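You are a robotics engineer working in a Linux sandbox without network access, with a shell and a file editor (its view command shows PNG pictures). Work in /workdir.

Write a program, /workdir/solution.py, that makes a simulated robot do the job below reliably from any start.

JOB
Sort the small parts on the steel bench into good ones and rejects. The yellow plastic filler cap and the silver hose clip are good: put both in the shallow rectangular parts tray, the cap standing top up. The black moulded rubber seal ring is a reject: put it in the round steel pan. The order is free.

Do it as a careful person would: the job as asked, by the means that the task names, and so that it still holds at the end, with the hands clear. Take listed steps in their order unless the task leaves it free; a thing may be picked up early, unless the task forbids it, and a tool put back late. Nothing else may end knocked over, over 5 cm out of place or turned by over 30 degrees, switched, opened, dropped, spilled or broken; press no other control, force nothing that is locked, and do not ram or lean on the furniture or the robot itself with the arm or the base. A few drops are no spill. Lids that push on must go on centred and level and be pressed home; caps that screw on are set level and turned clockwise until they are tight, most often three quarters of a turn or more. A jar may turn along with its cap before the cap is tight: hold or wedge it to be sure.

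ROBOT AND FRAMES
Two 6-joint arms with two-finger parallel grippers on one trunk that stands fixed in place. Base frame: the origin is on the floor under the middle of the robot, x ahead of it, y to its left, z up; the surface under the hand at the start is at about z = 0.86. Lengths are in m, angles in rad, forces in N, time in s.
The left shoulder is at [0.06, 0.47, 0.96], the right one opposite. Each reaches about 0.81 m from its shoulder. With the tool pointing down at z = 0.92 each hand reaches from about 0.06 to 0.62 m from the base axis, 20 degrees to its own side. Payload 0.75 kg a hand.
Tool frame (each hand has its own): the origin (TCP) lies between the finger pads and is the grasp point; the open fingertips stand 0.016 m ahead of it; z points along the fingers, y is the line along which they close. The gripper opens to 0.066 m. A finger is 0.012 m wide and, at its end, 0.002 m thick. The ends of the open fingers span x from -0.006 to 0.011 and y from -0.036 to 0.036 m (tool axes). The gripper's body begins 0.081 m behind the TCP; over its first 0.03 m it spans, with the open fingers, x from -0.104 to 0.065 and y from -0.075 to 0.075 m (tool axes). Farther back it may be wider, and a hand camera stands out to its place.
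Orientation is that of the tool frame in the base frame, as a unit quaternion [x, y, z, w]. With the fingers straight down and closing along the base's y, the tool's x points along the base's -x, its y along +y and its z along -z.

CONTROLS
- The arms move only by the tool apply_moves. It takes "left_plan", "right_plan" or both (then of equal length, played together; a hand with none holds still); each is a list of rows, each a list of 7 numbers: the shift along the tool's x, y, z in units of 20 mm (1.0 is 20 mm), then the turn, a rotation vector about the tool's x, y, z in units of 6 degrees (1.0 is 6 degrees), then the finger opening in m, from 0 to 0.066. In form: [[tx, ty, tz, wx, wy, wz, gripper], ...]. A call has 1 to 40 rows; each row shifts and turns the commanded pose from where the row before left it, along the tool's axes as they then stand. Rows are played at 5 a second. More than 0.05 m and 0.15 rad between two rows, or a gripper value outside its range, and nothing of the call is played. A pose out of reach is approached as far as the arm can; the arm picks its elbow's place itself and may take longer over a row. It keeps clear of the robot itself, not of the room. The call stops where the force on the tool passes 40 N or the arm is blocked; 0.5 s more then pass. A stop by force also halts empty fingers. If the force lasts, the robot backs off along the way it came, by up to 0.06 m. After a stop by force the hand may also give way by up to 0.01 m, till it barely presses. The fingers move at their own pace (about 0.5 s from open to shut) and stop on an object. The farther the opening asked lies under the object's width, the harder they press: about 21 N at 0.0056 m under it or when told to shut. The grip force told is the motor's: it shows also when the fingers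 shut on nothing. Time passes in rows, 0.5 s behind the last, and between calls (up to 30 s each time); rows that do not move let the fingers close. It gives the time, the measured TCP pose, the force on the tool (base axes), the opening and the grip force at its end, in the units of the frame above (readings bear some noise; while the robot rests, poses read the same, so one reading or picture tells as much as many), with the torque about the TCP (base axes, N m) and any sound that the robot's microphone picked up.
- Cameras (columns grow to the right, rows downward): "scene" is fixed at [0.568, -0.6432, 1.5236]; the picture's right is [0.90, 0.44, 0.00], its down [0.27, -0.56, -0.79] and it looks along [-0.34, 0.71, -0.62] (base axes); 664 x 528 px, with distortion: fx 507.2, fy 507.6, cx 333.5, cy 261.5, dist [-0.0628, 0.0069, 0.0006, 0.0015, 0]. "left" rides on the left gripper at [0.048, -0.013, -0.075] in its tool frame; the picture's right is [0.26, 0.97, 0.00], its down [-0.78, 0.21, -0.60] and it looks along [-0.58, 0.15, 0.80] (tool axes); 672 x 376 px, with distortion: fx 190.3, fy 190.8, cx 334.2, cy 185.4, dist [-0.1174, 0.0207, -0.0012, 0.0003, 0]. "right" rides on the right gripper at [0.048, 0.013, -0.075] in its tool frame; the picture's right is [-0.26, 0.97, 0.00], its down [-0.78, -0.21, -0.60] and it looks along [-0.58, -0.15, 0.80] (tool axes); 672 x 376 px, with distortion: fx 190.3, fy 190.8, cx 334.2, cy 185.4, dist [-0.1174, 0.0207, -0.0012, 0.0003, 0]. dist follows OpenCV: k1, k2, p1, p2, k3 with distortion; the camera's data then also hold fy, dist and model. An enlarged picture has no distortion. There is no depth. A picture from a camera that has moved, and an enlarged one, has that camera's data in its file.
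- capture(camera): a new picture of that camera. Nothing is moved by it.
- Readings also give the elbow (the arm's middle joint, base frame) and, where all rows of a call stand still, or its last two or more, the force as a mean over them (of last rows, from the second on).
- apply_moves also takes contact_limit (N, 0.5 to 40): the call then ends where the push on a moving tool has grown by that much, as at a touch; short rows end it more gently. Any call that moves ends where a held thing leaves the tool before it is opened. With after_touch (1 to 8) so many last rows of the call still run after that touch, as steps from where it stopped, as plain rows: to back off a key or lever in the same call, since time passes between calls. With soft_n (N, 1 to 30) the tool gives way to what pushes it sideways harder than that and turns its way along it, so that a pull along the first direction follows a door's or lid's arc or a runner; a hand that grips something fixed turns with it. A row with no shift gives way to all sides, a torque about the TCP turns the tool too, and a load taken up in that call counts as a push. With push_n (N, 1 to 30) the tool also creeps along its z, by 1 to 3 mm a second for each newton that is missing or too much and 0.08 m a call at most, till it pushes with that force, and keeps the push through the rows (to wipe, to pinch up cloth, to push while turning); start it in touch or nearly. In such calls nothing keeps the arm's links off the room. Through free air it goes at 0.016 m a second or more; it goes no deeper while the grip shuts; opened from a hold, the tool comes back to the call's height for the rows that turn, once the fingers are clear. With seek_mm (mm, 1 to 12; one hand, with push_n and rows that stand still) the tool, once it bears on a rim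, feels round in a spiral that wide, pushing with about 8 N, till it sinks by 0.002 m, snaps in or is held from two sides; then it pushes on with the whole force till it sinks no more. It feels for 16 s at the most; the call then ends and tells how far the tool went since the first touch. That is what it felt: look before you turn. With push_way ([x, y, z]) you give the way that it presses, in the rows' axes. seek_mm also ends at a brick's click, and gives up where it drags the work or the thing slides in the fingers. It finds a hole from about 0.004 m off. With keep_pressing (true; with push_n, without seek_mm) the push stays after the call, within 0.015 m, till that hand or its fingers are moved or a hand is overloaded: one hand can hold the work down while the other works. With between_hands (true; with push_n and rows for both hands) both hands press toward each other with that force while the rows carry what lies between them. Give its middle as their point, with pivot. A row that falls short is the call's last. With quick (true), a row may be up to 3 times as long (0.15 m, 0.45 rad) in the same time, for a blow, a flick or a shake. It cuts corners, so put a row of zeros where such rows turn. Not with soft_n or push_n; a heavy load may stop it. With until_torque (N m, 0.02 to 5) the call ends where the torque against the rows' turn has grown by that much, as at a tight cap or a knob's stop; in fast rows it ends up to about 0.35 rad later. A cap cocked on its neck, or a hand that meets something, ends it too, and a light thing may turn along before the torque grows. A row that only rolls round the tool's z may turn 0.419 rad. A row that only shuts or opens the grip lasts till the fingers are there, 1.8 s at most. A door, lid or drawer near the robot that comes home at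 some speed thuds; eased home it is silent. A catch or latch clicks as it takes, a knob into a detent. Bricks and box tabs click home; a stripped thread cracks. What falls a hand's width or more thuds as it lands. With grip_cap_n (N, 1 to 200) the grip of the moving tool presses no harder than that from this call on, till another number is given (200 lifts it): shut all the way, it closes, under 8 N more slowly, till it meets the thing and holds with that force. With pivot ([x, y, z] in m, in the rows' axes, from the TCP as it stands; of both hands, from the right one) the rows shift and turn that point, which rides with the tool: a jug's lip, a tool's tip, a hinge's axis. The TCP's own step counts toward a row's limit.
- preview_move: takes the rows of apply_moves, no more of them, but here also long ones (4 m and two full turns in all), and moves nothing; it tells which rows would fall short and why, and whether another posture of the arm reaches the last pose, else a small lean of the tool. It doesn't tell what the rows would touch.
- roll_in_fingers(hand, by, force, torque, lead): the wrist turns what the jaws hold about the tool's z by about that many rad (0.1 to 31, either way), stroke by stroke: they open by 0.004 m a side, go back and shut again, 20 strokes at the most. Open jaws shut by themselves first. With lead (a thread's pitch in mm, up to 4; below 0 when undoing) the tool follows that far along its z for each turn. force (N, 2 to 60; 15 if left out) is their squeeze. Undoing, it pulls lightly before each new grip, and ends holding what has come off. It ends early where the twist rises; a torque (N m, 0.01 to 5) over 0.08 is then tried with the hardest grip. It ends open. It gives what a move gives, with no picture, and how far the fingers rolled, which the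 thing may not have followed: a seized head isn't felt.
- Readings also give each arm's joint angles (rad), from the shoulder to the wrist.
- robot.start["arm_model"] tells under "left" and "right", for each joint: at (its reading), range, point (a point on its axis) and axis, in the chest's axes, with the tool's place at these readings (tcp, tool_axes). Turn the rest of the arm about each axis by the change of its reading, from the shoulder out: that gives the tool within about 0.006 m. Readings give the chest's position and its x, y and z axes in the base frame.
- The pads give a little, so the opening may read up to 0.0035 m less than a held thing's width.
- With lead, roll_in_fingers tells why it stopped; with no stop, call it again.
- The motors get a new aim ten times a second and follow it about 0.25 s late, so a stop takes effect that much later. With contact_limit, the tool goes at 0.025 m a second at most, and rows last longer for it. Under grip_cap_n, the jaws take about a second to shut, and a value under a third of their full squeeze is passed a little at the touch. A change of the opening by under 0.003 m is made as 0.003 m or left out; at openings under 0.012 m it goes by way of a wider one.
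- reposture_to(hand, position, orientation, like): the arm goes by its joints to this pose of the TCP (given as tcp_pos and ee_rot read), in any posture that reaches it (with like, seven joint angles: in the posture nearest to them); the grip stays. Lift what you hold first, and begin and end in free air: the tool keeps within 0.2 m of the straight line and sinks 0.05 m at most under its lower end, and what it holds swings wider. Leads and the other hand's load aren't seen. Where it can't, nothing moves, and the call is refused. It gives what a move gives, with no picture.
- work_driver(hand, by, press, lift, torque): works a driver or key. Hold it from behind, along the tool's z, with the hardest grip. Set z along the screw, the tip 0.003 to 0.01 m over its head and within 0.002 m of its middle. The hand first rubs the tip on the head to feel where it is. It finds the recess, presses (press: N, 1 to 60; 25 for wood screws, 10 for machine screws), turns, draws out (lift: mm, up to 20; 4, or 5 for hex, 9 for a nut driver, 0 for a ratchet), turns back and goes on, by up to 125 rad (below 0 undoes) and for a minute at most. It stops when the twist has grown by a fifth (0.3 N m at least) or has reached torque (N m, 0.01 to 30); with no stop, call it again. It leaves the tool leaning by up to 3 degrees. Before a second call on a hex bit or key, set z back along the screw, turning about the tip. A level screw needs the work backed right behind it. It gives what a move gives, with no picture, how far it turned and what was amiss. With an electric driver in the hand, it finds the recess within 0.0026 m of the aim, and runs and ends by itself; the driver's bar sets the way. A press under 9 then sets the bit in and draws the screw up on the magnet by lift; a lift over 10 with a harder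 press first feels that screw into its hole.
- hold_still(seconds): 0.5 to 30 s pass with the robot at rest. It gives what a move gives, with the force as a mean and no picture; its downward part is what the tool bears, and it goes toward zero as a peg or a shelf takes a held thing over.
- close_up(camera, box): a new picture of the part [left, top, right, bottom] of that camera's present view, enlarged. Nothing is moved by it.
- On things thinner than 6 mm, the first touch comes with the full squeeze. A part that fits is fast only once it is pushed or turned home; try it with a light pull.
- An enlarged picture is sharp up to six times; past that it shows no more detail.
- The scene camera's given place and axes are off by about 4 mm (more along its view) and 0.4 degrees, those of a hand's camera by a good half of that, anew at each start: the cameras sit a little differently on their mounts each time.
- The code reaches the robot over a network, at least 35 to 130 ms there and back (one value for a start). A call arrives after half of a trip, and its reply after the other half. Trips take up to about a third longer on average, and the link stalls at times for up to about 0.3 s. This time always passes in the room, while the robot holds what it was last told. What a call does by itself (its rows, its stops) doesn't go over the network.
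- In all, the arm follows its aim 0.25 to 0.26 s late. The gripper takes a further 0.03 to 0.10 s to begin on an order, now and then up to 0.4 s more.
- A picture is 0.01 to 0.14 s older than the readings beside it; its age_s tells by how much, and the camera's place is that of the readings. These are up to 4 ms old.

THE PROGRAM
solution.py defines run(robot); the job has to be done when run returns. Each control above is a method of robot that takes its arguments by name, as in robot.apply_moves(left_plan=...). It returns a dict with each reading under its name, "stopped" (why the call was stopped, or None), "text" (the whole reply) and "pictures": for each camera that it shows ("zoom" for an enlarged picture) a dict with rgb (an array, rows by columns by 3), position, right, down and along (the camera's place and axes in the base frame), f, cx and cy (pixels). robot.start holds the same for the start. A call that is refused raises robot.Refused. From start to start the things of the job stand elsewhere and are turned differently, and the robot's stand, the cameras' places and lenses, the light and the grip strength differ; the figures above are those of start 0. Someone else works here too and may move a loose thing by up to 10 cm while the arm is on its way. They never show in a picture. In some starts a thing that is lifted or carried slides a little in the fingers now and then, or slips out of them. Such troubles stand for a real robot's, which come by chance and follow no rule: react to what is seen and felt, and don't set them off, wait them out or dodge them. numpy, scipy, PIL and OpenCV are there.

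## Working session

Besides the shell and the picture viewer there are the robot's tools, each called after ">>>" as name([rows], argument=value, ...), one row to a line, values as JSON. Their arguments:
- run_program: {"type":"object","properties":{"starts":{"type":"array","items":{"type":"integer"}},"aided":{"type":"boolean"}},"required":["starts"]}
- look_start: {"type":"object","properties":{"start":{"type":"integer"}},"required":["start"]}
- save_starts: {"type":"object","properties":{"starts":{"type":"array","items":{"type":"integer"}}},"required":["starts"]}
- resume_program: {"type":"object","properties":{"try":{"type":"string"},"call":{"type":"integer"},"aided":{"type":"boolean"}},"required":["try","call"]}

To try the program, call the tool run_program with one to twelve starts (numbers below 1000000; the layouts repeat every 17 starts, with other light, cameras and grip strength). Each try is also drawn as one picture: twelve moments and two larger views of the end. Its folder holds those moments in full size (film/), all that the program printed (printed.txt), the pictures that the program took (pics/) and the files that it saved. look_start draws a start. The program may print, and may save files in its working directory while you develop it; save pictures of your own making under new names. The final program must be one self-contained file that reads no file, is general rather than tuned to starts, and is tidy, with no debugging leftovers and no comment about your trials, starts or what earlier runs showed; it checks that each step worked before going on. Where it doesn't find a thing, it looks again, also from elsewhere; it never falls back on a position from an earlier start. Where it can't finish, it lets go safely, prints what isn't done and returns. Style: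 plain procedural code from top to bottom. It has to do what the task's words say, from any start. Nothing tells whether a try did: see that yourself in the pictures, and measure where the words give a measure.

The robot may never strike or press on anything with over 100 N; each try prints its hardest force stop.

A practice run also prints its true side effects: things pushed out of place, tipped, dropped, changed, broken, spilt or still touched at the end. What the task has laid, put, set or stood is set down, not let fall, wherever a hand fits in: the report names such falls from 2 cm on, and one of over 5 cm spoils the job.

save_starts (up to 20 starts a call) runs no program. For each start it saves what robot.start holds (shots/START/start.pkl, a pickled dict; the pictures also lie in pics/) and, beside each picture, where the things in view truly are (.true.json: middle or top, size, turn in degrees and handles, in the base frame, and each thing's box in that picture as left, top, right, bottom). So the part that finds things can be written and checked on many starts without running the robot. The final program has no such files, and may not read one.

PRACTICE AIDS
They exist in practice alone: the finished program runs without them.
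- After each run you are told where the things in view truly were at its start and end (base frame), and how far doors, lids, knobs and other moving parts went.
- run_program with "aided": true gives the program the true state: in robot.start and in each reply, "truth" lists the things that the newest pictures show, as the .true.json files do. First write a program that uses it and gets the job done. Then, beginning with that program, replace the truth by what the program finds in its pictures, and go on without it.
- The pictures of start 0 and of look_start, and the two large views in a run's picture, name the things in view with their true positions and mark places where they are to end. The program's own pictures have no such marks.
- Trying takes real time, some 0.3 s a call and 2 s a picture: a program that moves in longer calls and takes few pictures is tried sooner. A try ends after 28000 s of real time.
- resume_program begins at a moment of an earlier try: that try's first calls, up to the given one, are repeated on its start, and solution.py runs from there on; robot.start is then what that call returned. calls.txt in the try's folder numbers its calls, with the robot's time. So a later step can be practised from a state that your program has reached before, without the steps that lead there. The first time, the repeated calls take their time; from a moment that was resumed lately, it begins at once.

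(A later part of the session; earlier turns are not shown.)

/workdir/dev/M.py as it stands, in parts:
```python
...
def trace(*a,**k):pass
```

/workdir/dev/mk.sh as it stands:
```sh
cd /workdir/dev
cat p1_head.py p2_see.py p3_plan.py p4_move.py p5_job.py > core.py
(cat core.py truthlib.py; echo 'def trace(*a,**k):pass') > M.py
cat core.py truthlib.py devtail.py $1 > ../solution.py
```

View /tmp/ends.png

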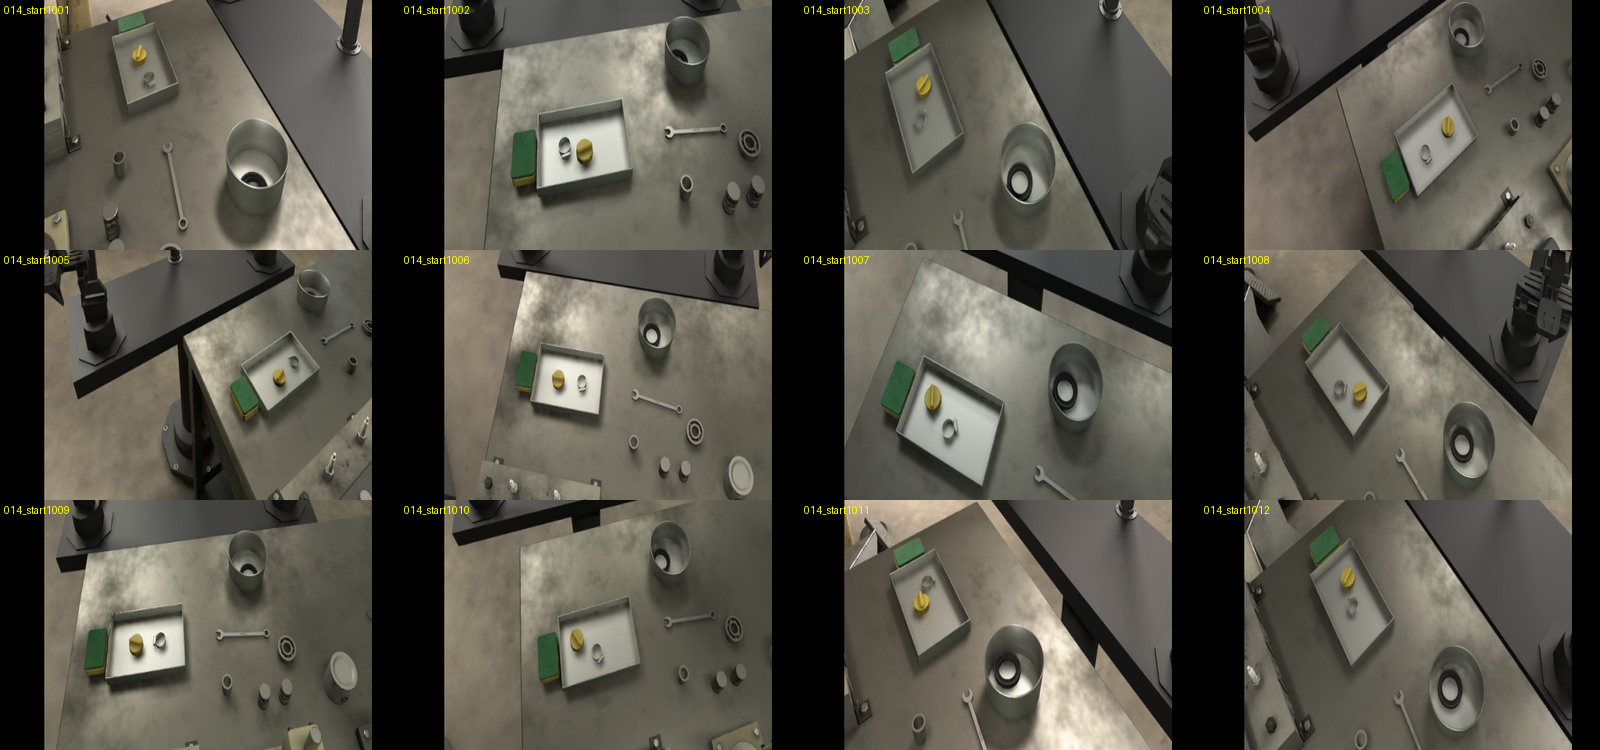

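>>> run_program(starts=[1007,1003,1011,412,413,414,415,416,417,418,419,420], aided=true)

```text
start 1007: the program ran to its end; ended at 151 s after 159 calls; force stops 1, the hardest at 40 N; side effects: none; picture: runs/015_start1007/film.png
truly, at the start (base frame, m): oil filler cap middle [0.43, -0.03, 0.873], turned -90.0 degrees; parts tray top [0.62, -0.03, 0.863], turned -90.0 degrees; 36 mm hose clip middle [0.448, -0.162, 0.866], turned -158.0 degrees; 72 mm oil seal middle [0.401, 0.071, 0.865], turned -150.0 degrees; drip pan middle [0.45, 0.279, 0.893], turned 88.0 degrees; fitting bench bushes drawer middle [0.442, 0.06, 0.721], slid to 0.0 (shut 0.0, open 0.288); parts tray middle [0.62, -0.03, 0.875], turned -90.0 degrees
truly, at the end (base frame, m): oil filler cap middle [0.631, -0.056, 0.876], turned -102.0 degrees; parts tray top [0.619, -0.034, 0.863], turned -90.0 degrees; 36 mm hose clip middle [0.598, -0.102, 0.869], turned 171.0 degrees; 72 mm oil seal middle [0.454, 0.256, 0.869], turned -120.0 degrees; drip pan middle [0.452, 0.278, 0.893], turned 89.0 degrees
truly, parts that move: fitting bench bushes drawer slides from 0 (shut) to 288 (open) mm: 0 at the start, 0 to 0 on the way, 0 at the end; fitting bench springs drawer slides from 0 (shut) to 288 (open) mm: 0 at the start, 0 to 0 on the way, 0 at the end; valve spring retainer slides from 0 (shut) to 18 (open) mm: -0 at the start, -0 to -0 on the way, -0 at the end; fitting bench sockets drawer slides from 0 (shut) to 288 (open) mm: 0 at the start, 0 to 0 on the way, 0 at the end
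Done: the cap and the clip are in the tray, the seal is in the pan.

start 1003: the program ran to its end; ended at 166 s after 162 calls; force stops 0; side effects: none; picture: runs/015_start1003/film.png
truly, at the start (base frame, m): oil filler cap middle [0.33, -0.08, 0.873], turned -90.0 degrees; parts tray top [0.52, -0.08, 0.863], turned -90.0 degrees; 36 mm hose clip middle [0.357, -0.238, 0.866], turned -155.0 degrees; 72 mm oil seal middle [0.356, 0.036, 0.865], turned -140.0 degrees; drip pan middle [0.323, 0.208, 0.893], turned -180.0 degrees; parts tray middle [0.52, -0.08, 0.875], turned -90.0 degrees; sponge middle [0.52, -0.25, 0.876]; combination spanner middle [0.53, 0.259, 0.864], turned -96.0 degrees; fitting bench bushes drawer middle [0.342, 0.01, 0.721], slid to 0.0 (shut 0.0, open 0.288)
truly, at the end (base frame, m): oil filler cap middle [0.501, -0.125, 0.876], turned -154.0 degrees; parts tray top [0.521, -0.08, 0.863], turned -90.0 degrees; 36 mm hose clip middle [0.538, -0.062, 0.869], turned -127.0 degrees; 72 mm oil seal middle [0.346, 0.207, 0.869], turned -147.0 degrees; drip pan middle [0.325, 0.209, 0.893], turned -179.0 degrees; 62 mm ball bearing middle [0.59, 0.4, 0.869], turned -90.0 degrees
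truly, parts that move: fitting bench bushes drawer slides from 0 (shut) to 288 (open) mm: 0 at the start, 0 to 0 on the way, 0 at the end; fitting bench sockets drawer slides from 0 (shut) to 288 (open) mm: 0 at the start, 0 to 0 on the way, 0 at the end; fitting bench springs drawer slides from 0 (shut) to 288 (open) mm: 0 at the start, 0 to 0 on the way, 0 at the end; valve spring retainer slides from 0 (shut) to 18 (open) mm: -0 at the start, -0 to -0 on the way, -0 at the end
Done: the cap and the clip are in the tray, the seal is in the pan.

start 1011: the program ran to its end; ended at 156 s after 159 calls; force stops 0; side effects: none; picture: runs/015_start1011/film.png
truly, at the start (base frame, m): oil filler cap middle [0.43, -0.08, 0.873], turned -90.0 degrees; parts tray top [0.62, -0.08, 0.863], turned -90.0 degrees; 36 mm hose clip middle [0.349, -0.125, 0.866], turned -110.0 degrees; 72 mm oil seal middle [0.397, 0.023, 0.865], turned 97.0 degrees; drip pan middle [0.449, 0.231, 0.893], turned 37.0 degrees; parts tray middle [0.62, -0.08, 0.875], turned -90.0 degrees; fitting bench bushes drawer middle [0.442, 0.01, 0.721], slid to 0.0 (shut 0.0, open 0.288); sponge middle [0.62, -0.25, 0.876]
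truly, at the end (base frame, m): oil filler cap middle [0.64, -0.096, 0.876], turned -101.0 degrees; parts tray top [0.619, -0.087, 0.863], turned -90.0 degrees; 36 mm hose clip middle [0.6, -0.145, 0.869], turned -178.0 degrees; 72 mm oil seal middle [0.447, 0.197, 0.869], turned 92.0 degrees; drip pan middle [0.447, 0.226, 0.893], turned 37.0 degrees
truly, parts that move: fitting bench bushes drawer slides from 0 (shut) to 288 (open) mm: 0 at the start, 0 to 0 on the way, 0 at the end; fitting bench sockets drawer slides from 0 (shut) to 288 (open) mm: 0 at the start, 0 to 0 on the way, 0 at the end; fitting bench springs drawer slides from 0 (shut) to 288 (open) mm: 0 at the start, 0 to 0 on the way, 0 at the end; valve spring retainer slides from 0 (shut) to 18 (open) mm: -0 at the start, -0 to -0 on the way, -0 at the end
Done: the cap and the clip are in the tray, the seal is in the pan.

start 412: the program ran to its end; ended at 167 s after 171 calls; force stops 1, the hardest at 40 N; side effects: none; picture: runs/015_start412/film.png
truly, at the start (base frame, m): oil filler cap middle [0.43, -0.03, 0.873], turned -90.0 degrees; parts tray top [0.62, -0.03, 0.863], turned -90.0 degrees; 36 mm hose clip middle [0.448, -0.162, 0.866], turned -158.0 degrees; 72 mm oil seal middle [0.401, 0.071, 0.865], turned -150.0 degrees; drip pan middle [0.45, 0.279, 0.893], turned 88.0 degrees; fitting bench bushes drawer middle [0.442, 0.06, 0.721], slid to 0.0 (shut 0.0, open 0.288); parts tray middle [0.62, -0.03, 0.875], turned -90.0 degrees; sponge middle [0.62, -0.2, 0.876]
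truly, at the end (base frame, m): oil filler cap middle [0.597, -0.108, 0.876], turned -148.0 degrees; parts tray top [0.616, -0.036, 0.863], turned -91.0 degrees; 36 mm hose clip middle [0.639, -0.059, 0.869], turned -133.0 degrees; 72 mm oil seal middle [0.45, 0.256, 0.869], turned -118.0 degrees; drip pan middle [0.447, 0.275, 0.893], turned 88.0 degrees
truly, parts that move: fitting bench bushes drawer slides from 0 (shut) to 288 (open) mm: 0 at the start, 0 to 0 on the way, 0 at the end; fitting bench springs drawer slides from 0 (shut) to 288 (open) mm: 0 at the start, 0 to 0 on the way, 0 at the end; valve spring retainer slides from 0 (shut) to 18 (open) mm: -0 at the start, -0 to -0 on the way, -0 at the end; fitting bench sockets drawer slides from 0 (shut) to 288 (open) mm: 0 at the start, 0 to 0 on the way, 0 at the end
Done: the cap and the clip are in the tray, the seal is in the pan.

start 413: the program ran to its end; ended at 189 s after 193 calls; force stops 0; side effects: none; picture: runs/015_start413/film.png
truly, at the start (base frame, m): oil filler cap middle [0.38, 0.07, 0.873], turned -90.0 degrees; parts tray top [0.57, 0.07, 0.863], turned -90.0 degrees; 36 mm hose clip middle [0.36, -0.068, 0.866], turned 71.0 degrees; 72 mm oil seal middle [0.326, 0.199, 0.865], turned 97.0 degrees; drip pan middle [0.433, 0.476, 0.893], turned 111.0 degrees; combination spanner middle [0.58, 0.409, 0.864], turned -96.0 degrees
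truly, at the end (base frame, m): oil filler cap middle [0.563, 0.13, 0.876], turned -29.0 degrees; parts tray top [0.569, 0.066, 0.863], turned -90.0 degrees; 36 mm hose clip middle [0.602, 0.077, 0.869], turned 127.0 degrees; 72 mm oil seal middle [0.435, 0.451, 0.869], turned 180.0 degrees; drip pan middle [0.432, 0.471, 0.893], turned 110.0 degrees; combination spanner middle [0.58, 0.409, 0.864], turned -96.0 degrees
truly, parts that move: fitting bench bushes drawer slides from 0 (shut) to 288 (open) mm: 0 at the start, 0 to 0 on the way, 0 at the end; fitting bench springs drawer slides from 0 (shut) to 288 (open) mm: 0 at the start, 0 to 0 on the way, 0 at the end; valve spring retainer slides from 0 (shut) to 18 (open) mm: -0 at the start, -0 to -0 on the way, -0 at the end
Done: the cap and the clip are in the tray, the seal is in the pan.

start 414: the program ran to its end; ended at 147 s after 156 calls; force stops 0; side effects: none; picture: runs/015_start414/film.png
truly, at the start (base frame, m): oil filler cap middle [0.33, -0.18, 0.873], turned -90.0 degrees; parts tray top [0.52, -0.18, 0.863], turned -90.0 degrees; 36 mm hose clip middle [0.389, -0.314, 0.866], turned 156.0 degrees; 72 mm oil seal middle [0.353, -0.073, 0.865], turned 61.0 degrees; drip pan middle [0.34, 0.214, 0.893], turned -58.0 degrees; parts tray middle [0.52, -0.18, 0.875], turned -90.0 degrees; 62 mm ball bearing middle [0.59, 0.3, 0.869], turned -90.0 degrees; sponge middle [0.52, -0.35, 0.876]; piston middle [0.69, 0.44, 0.894], turned -90.0 degrees; valve tappet middle [0.68, 0.6, 0.884], turned -90.0 degrees; plain rocker bush middle [0.64, 0.67, 0.874], turned -90.0 degrees; fitting bench bushes drawer middle [0.342, -0.09, 0.721], slid to 0.0 (shut 0.0, open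 0.288); valve spring retainer middle [0.69, 0.26, 0.899], slid to -0.0 (shut 0.0, open 0.018); combination spanner middle [0.53, 0.159, 0.864], turned -96.0 degrees; valve spring middle [0.69, 0.26, 0.874], turned -90.0 degrees
truly, at the end (base frame, m): oil filler cap middle [0.527, -0.218, 0.876], turned -128.0 degrees; parts tray top [0.519, -0.176, 0.863], turned -90.0 degrees; 36 mm hose clip middle [0.493, -0.123, 0.869], turned -173.0 degrees; 72 mm oil seal middle [0.366, 0.216, 0.869], turned 116.0 degrees; drip pan middle [0.34, 0.214, 0.893], turned -58.0 degrees; sponge middle [0.52, -0.35, 0.876]
truly, parts that move: fitting bench bushes drawer slides from 0 (shut) to 288 (open) mm: 0 at the start, 0 to 0 on the way, 0 at the end; valve spring retainer slides from 0 (shut) to 18 (open) mm: -0 at the start, -0 to -0 on the way, -0 at the end
Done: the cap and the clip are in the tray, the seal is in the pan.

start 415: the program ran to its end; ended at 151 s after 164 calls; force stops 0; side effects: none; picture: runs/015_start415/film.png
truly, at the start (base frame, m): oil filler cap middle [0.43, -0.03, 0.873], turned -90.0 degrees; parts tray top [0.62, -0.03, 0.863], turned -90.0 degrees; 36 mm hose clip middle [0.469, -0.19, 0.866], turned 28.0 degrees; 72 mm oil seal middle [0.428, 0.082, 0.865], turned -127.0 degrees; drip pan middle [0.464, 0.28, 0.893], turned -90.0 degrees; combination spanner middle [0.63, 0.309, 0.864], turned -96.0 degrees; fitting bench bushes drawer middle [0.442, 0.06, 0.721], slid to 0.0 (shut 0.0, open 0.288); parts tray middle [0.62, -0.03, 0.875], turned -90.0 degrees; sponge middle [0.62, -0.2, 0.876]
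truly, at the end (base frame, m): oil filler cap middle [0.602, -0.102, 0.876], turned -150.0 degrees; parts tray top [0.619, -0.03, 0.863], turned -90.0 degrees; 36 mm hose clip middle [0.65, -0.041, 0.869], turned 55.0 degrees; 72 mm oil seal middle [0.463, 0.251, 0.869], turned -119.0 degrees; drip pan middle [0.462, 0.278, 0.893], turned -90.0 degrees
truly, parts that move: fitting bench bushes drawer slides from 0 (shut) to 288 (open) mm: 0 at the start, 0 to 0 on the way, 0 at the end; fitting bench springs drawer slides from 0 (shut) to 288 (open) mm: 0 at the start, 0 to 0 on the way, 0 at the end; valve spring retainer slides from 0 (shut) to 18 (open) mm: -0 at the start, -0 to -0 on the way, -0 at the end; fitting bench sockets drawer slides from 0 (shut) to 288 (open) mm: 0 at the start, 0 to 0 on the way, 0 at the end
Done: the cap and the clip are in the tray, the seal is in the pan.

start 416: the program ran to its end; ended at 152 s after 159 calls; force stops 0; side effects: none; picture: runs/015_start416/film.png
truly, at the start (base frame, m): oil filler cap middle [0.43, -0.08, 0.873], turned -90.0 degrees; parts tray top [0.62, -0.08, 0.863], turned -90.0 degrees; 36 mm hose clip middle [0.349, -0.125, 0.866], turned -111.0 degrees; 72 mm oil seal middle [0.397, 0.023, 0.865], turned 97.0 degrees; drip pan middle [0.449, 0.231, 0.893], turned 36.0 degrees; parts tray middle [0.62, -0.08, 0.875], turned -90.0 degrees; fitting bench bushes drawer middle [0.442, 0.01, 0.721], slid to 0.0 (shut 0.0, open 0.288); sponge middle [0.62, -0.25, 0.876]
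truly, at the end (base frame, m): oil filler cap middle [0.641, -0.089, 0.876], turned -97.0 degrees; parts tray top [0.621, -0.083, 0.863], turned -90.0 degrees; 36 mm hose clip middle [0.601, -0.14, 0.869], turned -177.0 degrees; 72 mm oil seal middle [0.494, 0.258, 0.869], turned 93.0 degrees; drip pan middle [0.494, 0.286, 0.893], turned 30.0 degrees
truly, parts that move: fitting bench bushes drawer slides from 0 (shut) to 288 (open) mm: 0 at the start, 0 to 0 on the way, 0 at the end; fitting bench sockets drawer slides from 0 (shut) to 288 (open) mm: 0 at the start, 0 to 0 on the way, 0 at the end; fitting bench springs drawer slides from 0 (shut) to 288 (open) mm: 0 at the start, 0 to 0 on the way, 0 at the end; valve spring retainer slides from 0 (shut) to 18 (open) mm: -0 at the start, -0 to -0 on the way, -0 at the end; fitting bench nuts drawer slides from 0 (shut) to 288 (open) mm: 0 at the start, 0 to 0 on the way, 0 at the end
Done: the cap and the clip are in the tray, the seal is in the pan.

start 417: the program ran to its end; ended at 166 s after 165 calls; force stops 0; side effects: none; picture: runs/015_start417/film.png
truly, at the start (base frame, m): oil filler cap middle [0.33, -0.08, 0.873], turned -90.0 degrees; parts tray top [0.52, -0.08, 0.863], turned -90.0 degrees; 36 mm hose clip middle [0.4, -0.271, 0.866], turned -158.0 degrees; 72 mm oil seal middle [0.35, 0.049, 0.865], turned 36.0 degrees; drip pan middle [0.4, 0.277, 0.893], turned -7.0 degrees; parts tray middle [0.52, -0.08, 0.875], turned -90.0 degrees; sponge middle [0.52, -0.25, 0.876]; combination spanner middle [0.53, 0.259, 0.864], turned -96.0 degrees; fitting bench bushes drawer middle [0.342, 0.01, 0.721], slid to 0.0 (shut 0.0, open 0.288)
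truly, at the end (base frame, m): oil filler cap middle [0.527, -0.075, 0.876], turned -93.0 degrees; parts tray top [0.518, -0.079, 0.863], turned -90.0 degrees; 36 mm hose clip middle [0.505, -0.128, 0.869], turned -170.0 degrees; 72 mm oil seal middle [0.398, 0.265, 0.869], turned 79.0 degrees; drip pan middle [0.4, 0.282, 0.893], turned -6.0 degrees; 62 mm ball bearing middle [0.59, 0.4, 0.869], turned -90.0 degrees
truly, parts that move: fitting bench bushes drawer slides from 0 (shut) to 288 (open) mm: 0 at the start, 0 to 0 on the way, 0 at the end; fitting bench sockets drawer slides from 0 (shut) to 288 (open) mm: 0 at the start, 0 to 0 on the way, 0 at the end; fitting bench springs drawer slides from 0 (shut) to 288 (open) mm: 0 at the start, 0 to 0 on the way, 0 at the end; valve spring retainer slides from 0 (shut) to 18 (open) mm: -0 at the start, -0 to -0 on the way, -0 at the end
Done: the cap and the clip are in the tray, the seal is in the pan.

start 418: the program ran to its end; ended at 143 s after 156 calls; force stops 0; side effects: none; picture: runs/015_start418/film.png
truly, at the start (base frame, m): oil filler cap middle [0.38, 0.07, 0.873], turned -90.0 degrees; parts tray top [0.57, 0.07, 0.863], turned -90.0 degrees; 36 mm hose clip middle [0.416, -0.062, 0.866], turned 83.0 degrees; 72 mm oil seal middle [0.428, 0.161, 0.865], turned 168.0 degrees; drip pan middle [0.429, 0.465, 0.893], turned -33.0 degrees; combination spanner middle [0.58, 0.409, 0.864], turned -96.0 degrees; parts tray middle [0.57, 0.07, 0.875], turned -90.0 degrees; wrench socket middle [0.7, 0.33, 0.879], turned -90.0 degrees; fitting bench bushes drawer middle [0.392, 0.16, 0.721], slid to 0.0 (shut 0.0, open 0.288); 62 mm ball bearing middle [0.64, 0.55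, 0.869], turned -90.0 degrees
truly, at the end (base frame, m): oil filler cap middle [0.559, 0.115, 0.876], turned -45.0 degrees; parts tray top [0.571, 0.069, 0.863], turned -90.0 degrees; 36 mm hose clip middle [0.588, 0.057, 0.869], turned 120.0 degrees; 72 mm oil seal middle [0.434, 0.441, 0.869], turned -174.0 degrees; drip pan middle [0.429, 0.463, 0.893], turned -34.0 degrees; combination spanner middle [0.58, 0.409, 0.864], turned -96.0 degrees
truly, parts that move: fitting bench bushes drawer slides from 0 (shut) to 288 (open) mm: 0 at the start, 0 to 0 on the way, 0 at the end; fitting bench springs drawer slides from 0 (shut) to 288 (open) mm: 0 at the start, 0 to 0 on the way, 0 at the end; valve spring retainer slides from 0 (shut) to 18 (open) mm: -0 at the start, -0 to -0 on the way, -0 at the end
Done: the cap and the clip are in the tray, the seal is in the pan.

start 419: the program ran to its end; ended at 179 s after 184 calls; force stops 0; side effects: none; picture: runs/015_start419/film.png
truly, at the start (base frame, m): oil filler cap middle [0.33, -0.08, 0.873], turned -90.0 degrees; parts tray top [0.52, -0.08, 0.863], turned -90.0 degrees; 36 mm hose clip middle [0.299, -0.197, 0.866], turned -131.0 degrees; 72 mm oil seal middle [0.344, 0.039, 0.865], turned -39.0 degrees; drip pan middle [0.371, 0.334, 0.893], turned 107.0 degrees; combination spanner middle [0.53, 0.259, 0.864], turned -96.0 degrees; parts tray middle [0.52, -0.08, 0.875], turned -90.0 degrees; sponge middle [0.52, -0.25, 0.876]; wrench socket middle [0.65, 0.18, 0.879], turned -90.0 degrees; fitting bench bushes drawer middle [0.342, 0.01, 0.721], slid to 0.0 (shut 0.0, open 0.288); 62 mm ball bearing middle [0.59, 0.4, 0.869], turned -90.0 degrees; valve spring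 retainer middle [0.69, 0.29, 0.899], slid to -0.0 (shut 0.0, open 0.018)
truly, at the end (base frame, m): oil filler cap middle [0.497, -0.128, 0.876], turned -149.0 degrees; parts tray top [0.519, -0.076, 0.863], turned -90.0 degrees; 36 mm hose clip middle [0.538, -0.077, 0.869], turned -40.0 degrees; 72 mm oil seal middle [0.378, 0.305, 0.869], turned 1.0 degrees; drip pan middle [0.371, 0.332, 0.893], turned 106.0 degrees; 62 mm ball bearing middle [0.59, 0.4, 0.869], turned -90.0 degrees
truly, parts that move: fitting bench bushes drawer slides from 0 (shut) to 288 (open) mm: 0 at the start, 0 to 0 on the way, 0 at the end; valve spring retainer slides from 0 (shut) to 18 (open) mm: -0 at the start, -0 to -0 on the way, -0 at the end; fitting bench springs drawer slides from 0 (shut) to 288 (open) mm: 0 at the start, 0 to 0 on the way, 0 at the end
Done: the cap and the clip are in the tray, the seal is in the pan.

start 420: the program ran to its end; ended at 175 s after 174 calls; force stops 0; side effects: none; picture: runs/015_start420/film.png
truly, at the start (base frame, m): oil filler cap middle [0.33, -0.08, 0.873], turned -90.0 degrees; parts tray top [0.52, -0.08, 0.863], turned -90.0 degrees; 36 mm hose clip middle [0.26, -0.138, 0.866], turned -65.0 degrees; 72 mm oil seal middle [0.31, 0.009, 0.865], turned -124.0 degrees; drip pan middle [0.311, 0.156, 0.893], turned -87.0 degrees; sponge middle [0.52, -0.25, 0.876]; parts tray middle [0.52, -0.08, 0.875], turned -90.0 degrees; combination spanner middle [0.53, 0.259, 0.864], turned -96.0 degrees; fitting bench bushes drawer middle [0.342, 0.01, 0.721], slid to 0.0 (shut 0.0, open 0.288)
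truly, at the end (base frame, m): oil filler cap middle [0.498, -0.126, 0.876], turned -152.0 degrees; parts tray top [0.52, -0.079, 0.863], turned -90.0 degrees; 36 mm hose clip middle [0.54, -0.07, 0.869], turned -124.0 degrees; 72 mm oil seal middle [0.33, 0.165, 0.869], turned -149.0 degrees; drip pan middle [0.31, 0.157, 0.893], turned -87.0 degrees; 62 mm ball bearing middle [0.59, 0.4, 0.869], turned -90.0 degrees
truly, parts that move: fitting bench bushes drawer slides from 0 (shut) to 288 (open) mm: 0 at the start, 0 to 0 on the way, 0 at the end; fitting bench sockets drawer slides from 0 (shut) to 288 (open) mm: 0 at the start, 0 to 0 on the way, 0 at the end; fitting bench springs drawer slides from 0 (shut) to 288 (open) mm: 0 at the start, 0 to 0 on the way, 0 at the end; valve spring retainer slides from 0 (shut) to 18 (open) mm: -0 at the start, -0 to -0 on the way, -0 at the end
Done: the cap and the clip are in the tray, the seal is in the pan.
```

```bash
cd /workdir; python dev/rep.py 015 | sed -E 's/(ex0\.[0-9]+ ){6,}/ex.. /g; s/RIB [^]]*\][^]]*\]//g'; grep -B5 -A4 STOP runs/015_start1007/trace.txt runs/015_start412/trace.txt -h | cut -c1-220
```

```text
015_start1003 
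    @6.2 cap->tray r5 c0.3 .96 .96 T2.5 G45.5 s.71 s.71 S4.2,45.4 .97 
    @56.1 seal->pan l5 c0.9 .84 .72 T-0.8 G8.7 s.58 s.59 .51 S2.4,8.5 .89 
    @111.5 clip->tray r30 c1.3 .88 .89 T2.1 G32.6 s.65 s.65 S1.5,32.6 .90
015_start1007 
    @6.2 seal->pan l5 c0.9 .78 .68 T1.2 G8.3 s.57 s.55 .54 S11.4,8.3 .89 
    @50.9 clip->tray r35 c5.2 .90 .88 T4.3 G32.6 s.81 s.82 S7.7,32.3 [STOP t92.2 +23s z0.903] .62 
    @101.4 cap->tray r35 c4.8 .94 .94 T2.6 G46.7 s.76 s.76 S2.2,46.7 .66
015_start1011 
    @6.2 seal->pan l5 c1.1 .83 .73 T-3.4 G10.9 s.67 s.66 .52 S1.4,10.7 .84 
    @56.8 clip->tray r25 c2.1 .93 .91 T4.8 G32.3 s.70 s.70 S6.1,32.3 .87 
    @104.6 cap->tray r35 c3.1 .92 .94 T3.2 G46.7 s.66 s.65 S2.2,46.7 .54
015_start412 
    @6.2 seal->pan l0 c0.9 .66 .62 T-0.8 G8.6 s.69 s.71 .49 S9.4,8.3 .91 
    @60.0 cap->tray r30 c4.9 .93 .90 T3.6 G46.7 s.75 s.75 S8.8,46.7 [STOP t102.0 +23s z0.900] .83 
    @111.1 clip->tray r40 c5.1 .89 .88 T7.0 G32.6 s.80 s.74 S1.8,32.6 .89
015_start413 
    @3.4 seal->pan l0 c0.9 .83 .18 N 
    @24.9 seal->pan l0 c0.9 .89 .80 T-6.7 G8.5 s.75 s.78 .60 S-1.9,8.5 .91 
    @78.2 cap->tray l20 c1.6 .96 .95 T-4.5 G45.9 s.80 s.80 S-8.2,45.9 .58 
    @129.6 clip->tray l35 c2.9 .89 .89 T-3.9 G32.3 s.78 s.78 S-6.5,32.3 .69
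015_start414 
    @4.2 cap->tray r0 c0.0 .97 .96 T5.9 G46.2 s.74 s.73 S5.9,45.4 .97 
    @47.2 clip->tray r5 c0.4 .90 .91 T5.0 G32.4 s.82 s.84 S6.9,32.4 .90 
    @90.8 seal->pan l15 c2.4 .65 .77 T-0.3 G11.1 s.79 s.80 .45 S4.8,10.8 .85
015_start415 
    @5.9 seal->pan l5 c0.9 .67 .68 T-2.7 G8.5 s.57 s.54 .50 S2.6,8.5 .87 
    @54.5 cap->tray r30 c5.1 .95 .95 T-1.7 G46.2 s.75 s.76 S1.4,45.7 .88 
    @99.9 clip->tray r45 c5.7 .92 .89 T0.5 G32.4 s.75 s.75 S-3.1,32.4 .90
015_start416 
    @6.5 seal->pan l10 c1.2 .80 .71 T-1.7 G8.8 s.28 s.67(43,56,0) .48 S7.4,8.6 .85 
    @54.7 clip->tray r25 c2.2 .91 .91 T5.1 G32.3 s.77 s.77 S6.8,32.3 .87 
    @103.6 cap->tray r35 c3.5 .94 .94 T3.3 G46.6 s.72 s.73 S2.7,46.2 .63
015_start417 
    @6.2 clip->tray r10 c0.3 .87 .90 T7.0 G32.3 s.73 s.73 S6.1,32.3 .88 
    @52.6 seal->pan l0 c0.9 .81 .70 T0.4 G8.4 s.77 s.76 .54 S6.1,8.4 .95 
    @110.0 cap->tray r20 c1.1 .93 .95 T6.0 G45.6 s.74 s.75 S6.7,45.4 .85
015_start418 
    @3.3 seal->pan l0 c0.9 .68 .73 T0.6 G10.5 s.67 s.67 .60 S6.1,10.3 .89 
    @48.4 cap->tray l20 c1.4 .95 .95 T0.3 G46.0 s.79 s.79 S-0.7,45.9 .88 
    @95.5 clip->tray l40 c3.4 .89 .84 T1.4 G32.9 s.74 s.73 S2.0,32.9 .76
015_start419 
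    @6.0 clip->tray r10 c0.3 .91 .13 N 
    @28.5 cap->tray r5 c0.4 .97 .96 T2.1 G45.9 s.79 s.80 S0.2,45.3 .96 
    @76.3 seal->pan l0 c0.9 .66(-7,-18,1) .73 T0.3 G11.8 s.61 s.60 .55 S5.0,11.5 .90 
    @127.3 clip->tray r20 c2.1 .94 .91 T-0.1 G45.3 s.68 s.74 S2.6,41.8 .93
015_start420 
    @5.8 cap->tray r5 c0.3 .96 .96 T-1.0 G45.2 s.83 s.83 S-0.6,45.2 .97 
    @55.4 seal->pan l5 c0.9 .88(18,23,-2) N 
    @73.3 seal->pan l5 c1.0 .85 .72 T-0.3 G9.0 s.59 s.56 .49 S5.1,8.6 .89 
    @121.3 clip->tray r25 c1.4 .92 .93 T1.0 G32.4 s.72 s.72 S3.6,32.4 .92
    87.1 right n=1 [0.6082, -0.1041, 0.8818] gap 0.0323 F [-0.7, -3.7, 16.4]  
    88.3 right n=3 [0.6032, -0.1041, 0.8818] gap 0.0323 F [-17.1, -18.9, 2.7]  
@88.3 SET above=7.7 gap=32.3
    89.7 right n=3 [0.6018, -0.1016, 0.8818] gap 0.0464 F [-8.9, -11.2, 5.5]  
    91.0 right n=4 [0.5973, -0.1017, 0.8967] gap 0.0464 F [-16.5, -13.9, -6.1]  
    92.2 right n=3 [0.5978, -0.1004, 0.9033] gap 0.0464 F [-19.2, -18.6, -2.4] STOP stopped in row 3 (right hand): the force on the tool passed its limit at 40 N (the readings are from after the stop); the commanded pose
    93.2 right n=2 [0.6001, -0.1014, 0.9089] gap 0.0464 F [-6.7, -5.0, -3.8]  
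    94.2 right n=2 [0.6011, -0.1011, 0.9105] gap 0.0464 F [-3.1, -4.3, -8.2]  
    95.5 right n=3 [0.5963, -0.1068, 0.9587] gap 0.0464 F [-3.3, -2.3, -9.3]  
    96.5 right n=2 [0.5527, -0.0978, 0.9643] gap 0.0659 F [21.5, 21.1, 3.0]  
--
    96.8 right n=1 [0.6016, -0.1052, 0.8817] gap 0.0467 F [11.0, 11.2, 17.7]  
    98.0 right n=3 [0.598, -0.1076, 0.8818] gap 0.0467 F [-20.9, -18.8, 2.4]  
@98.0 SET above=8.8 gap=46.7
    99.5 right n=3 [0.5972, -0.1067, 0.882] gap 0.0605 F [-13.1, -11.5, 4.5]  
    100.9 right n=4 [0.5931, -0.1094, 0.8933] gap 0.0608 F [-13.7, -11.5, -6.6]  
    102.0 right n=3 [0.5956, -0.1086, 0.9007] gap 0.0608 F [14.0, 11.1, 4.9] STOP stopped in row 3 (right hand): the force on the tool passed its limit at 40 N (the readings are from after the stop); the commanded pose i
    103.0 right n=2 [0.5949, -0.108, 0.9015] gap 0.0608 F [-8.0, -7.1, -7.1]  
    104.0 right n=2 [0.5963, -0.1052, 0.913] gap 0.0608 F [-2.4, -0.6, -9.5]  
    105.0 right n=2 [0.5896, -0.1142, 0.9627] gap 0.0608 F [-2.2, -2.5, -9.0]  
    106.0 right n=2 [0.5534, -0.1011, 0.9641] gap 0.0656 F [24.5, 23.5, 4.3]  
```

```bash
cd /workdir; ls runs | cut -c1-3 | uniq -c | tr '\n' ' '; echo; for p in 00 01; do python dev/rep.py $p 2>/dev/null | grep -E '^0|LOST|FFalse|FTrue' | grep -B1 -E 'LOST|FFalse|FTrue' | grep -v '^--' | cut -c1-200; done
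```

```text
      1 002       1 003       1 004       1 005       9 006       4 007      12 008       1 009       3 010       4 011       4 012      12 013      12 014      12 015 
007_start200 
    @58.1 seal->pan l0 c0.9 .85 .68 T-1.0 G8.4 [LOST t95.6 +6s z0.974] FFalse hs SURVEY['seal'][] 
    @152.8 cap->tray l20 c1.1 .95 .95 T-1.1 G45.9 [LOST t172.0 +6s z0.951] FFalse hs SURVEY['seal'][] 
007_start211 
    @6.2 seal->pan l5 c0.9 .79(-14,-15,10) .70 T-6.2 G8.6 .34(19,-30,-4) [LOST t57.3 +16s z0.895] S3.1,0.0 .82 
    @72.9 clip->tray r30 c25.4 .85 .86 T4.1 G32.6 [LOST t107.0 +2s z0.895] FFalse 
008_start204 
    @124.2 cap->tray r20 c1.1 .95 .95 T2.4 G45.6 [LOST t160.2 +6s z0.956] FFalse 
012_start305 
    @364.7 cap->tray r5 c0.4 .97 .95 T3.8 G46.0 [LOST t388.7 +3s z0.918] FFalse ex0.95 
012_start306 
    @207.3 clip->bench r-15+39 c2.9 .80 .79 T0.9 G47.8 S10.8,0.0 FFalse short ex0.91 
013_start406 
    @97.3 seal->pan l15 c2.6 .67 .77 T-0.4 G8.3 [LOST t123.0 +6s z0.973] FFalse ex0.79 
```

```bash
cd /workdir/dev; cat > x_slip.py <<'E'

class _Slippy:
    def __init__(s,r):
        s.r=r;s.start=r.start;s.Refused=r.Refused;s.n=0;s.at=None;s.t=0;s.gap={};s.held=False
        s.rng=np.random.default_rng(int(r.start['pictures']['scene']['rgb'].sum())%100000+int(_tm.time())%1000)
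    def __getattr__(s,a):return getattr(s.r,a)
    def apply_moves(s,**k):
        key,rows=next(iter(k.items()));h=key[:-5]
        if rows[0][6]>0:s.held=False;s.at=None
        if s.at is not None and s.t+0.2*len(rows)+0.5>s.at and any(rows[0][:6]):
            i=int(np.clip((s.at-s.t)/0.2,0,len(rows)-1));g=min(s.gap[h]+0.008,0.066)
            new=[r[:6]+[0.0 if j<i else g] for j,r in enumerate(rows[:i+2])]
            o=s.r.apply_moves(**{key:new});trace('slip',at=str(o[h+'_tcp_pos']))
            o=s.r.apply_moves(**{key:[[0,0,0,0,0,0,0.0]]*3});o['stopped']='practice';s.at=None;s.n+=1
        else:
            o=s.r.apply_moves(**k)
            if rows[0][6]==0 and not any(rows[0][:6]) and not s.held:
                s.held=True
                if s.n<2 and s.rng.uniform()<0.7:s.at=o['t']+s.rng.uniform(2.5,8.0)
        s.t=o['t'];s.gap[h]=o[h+'_finger_gap'];return o
def _run(robot,_main=_run):_main(_Slippy(robot))
E
sh mk.sh x_slip.py
```

```text
(no output)
```

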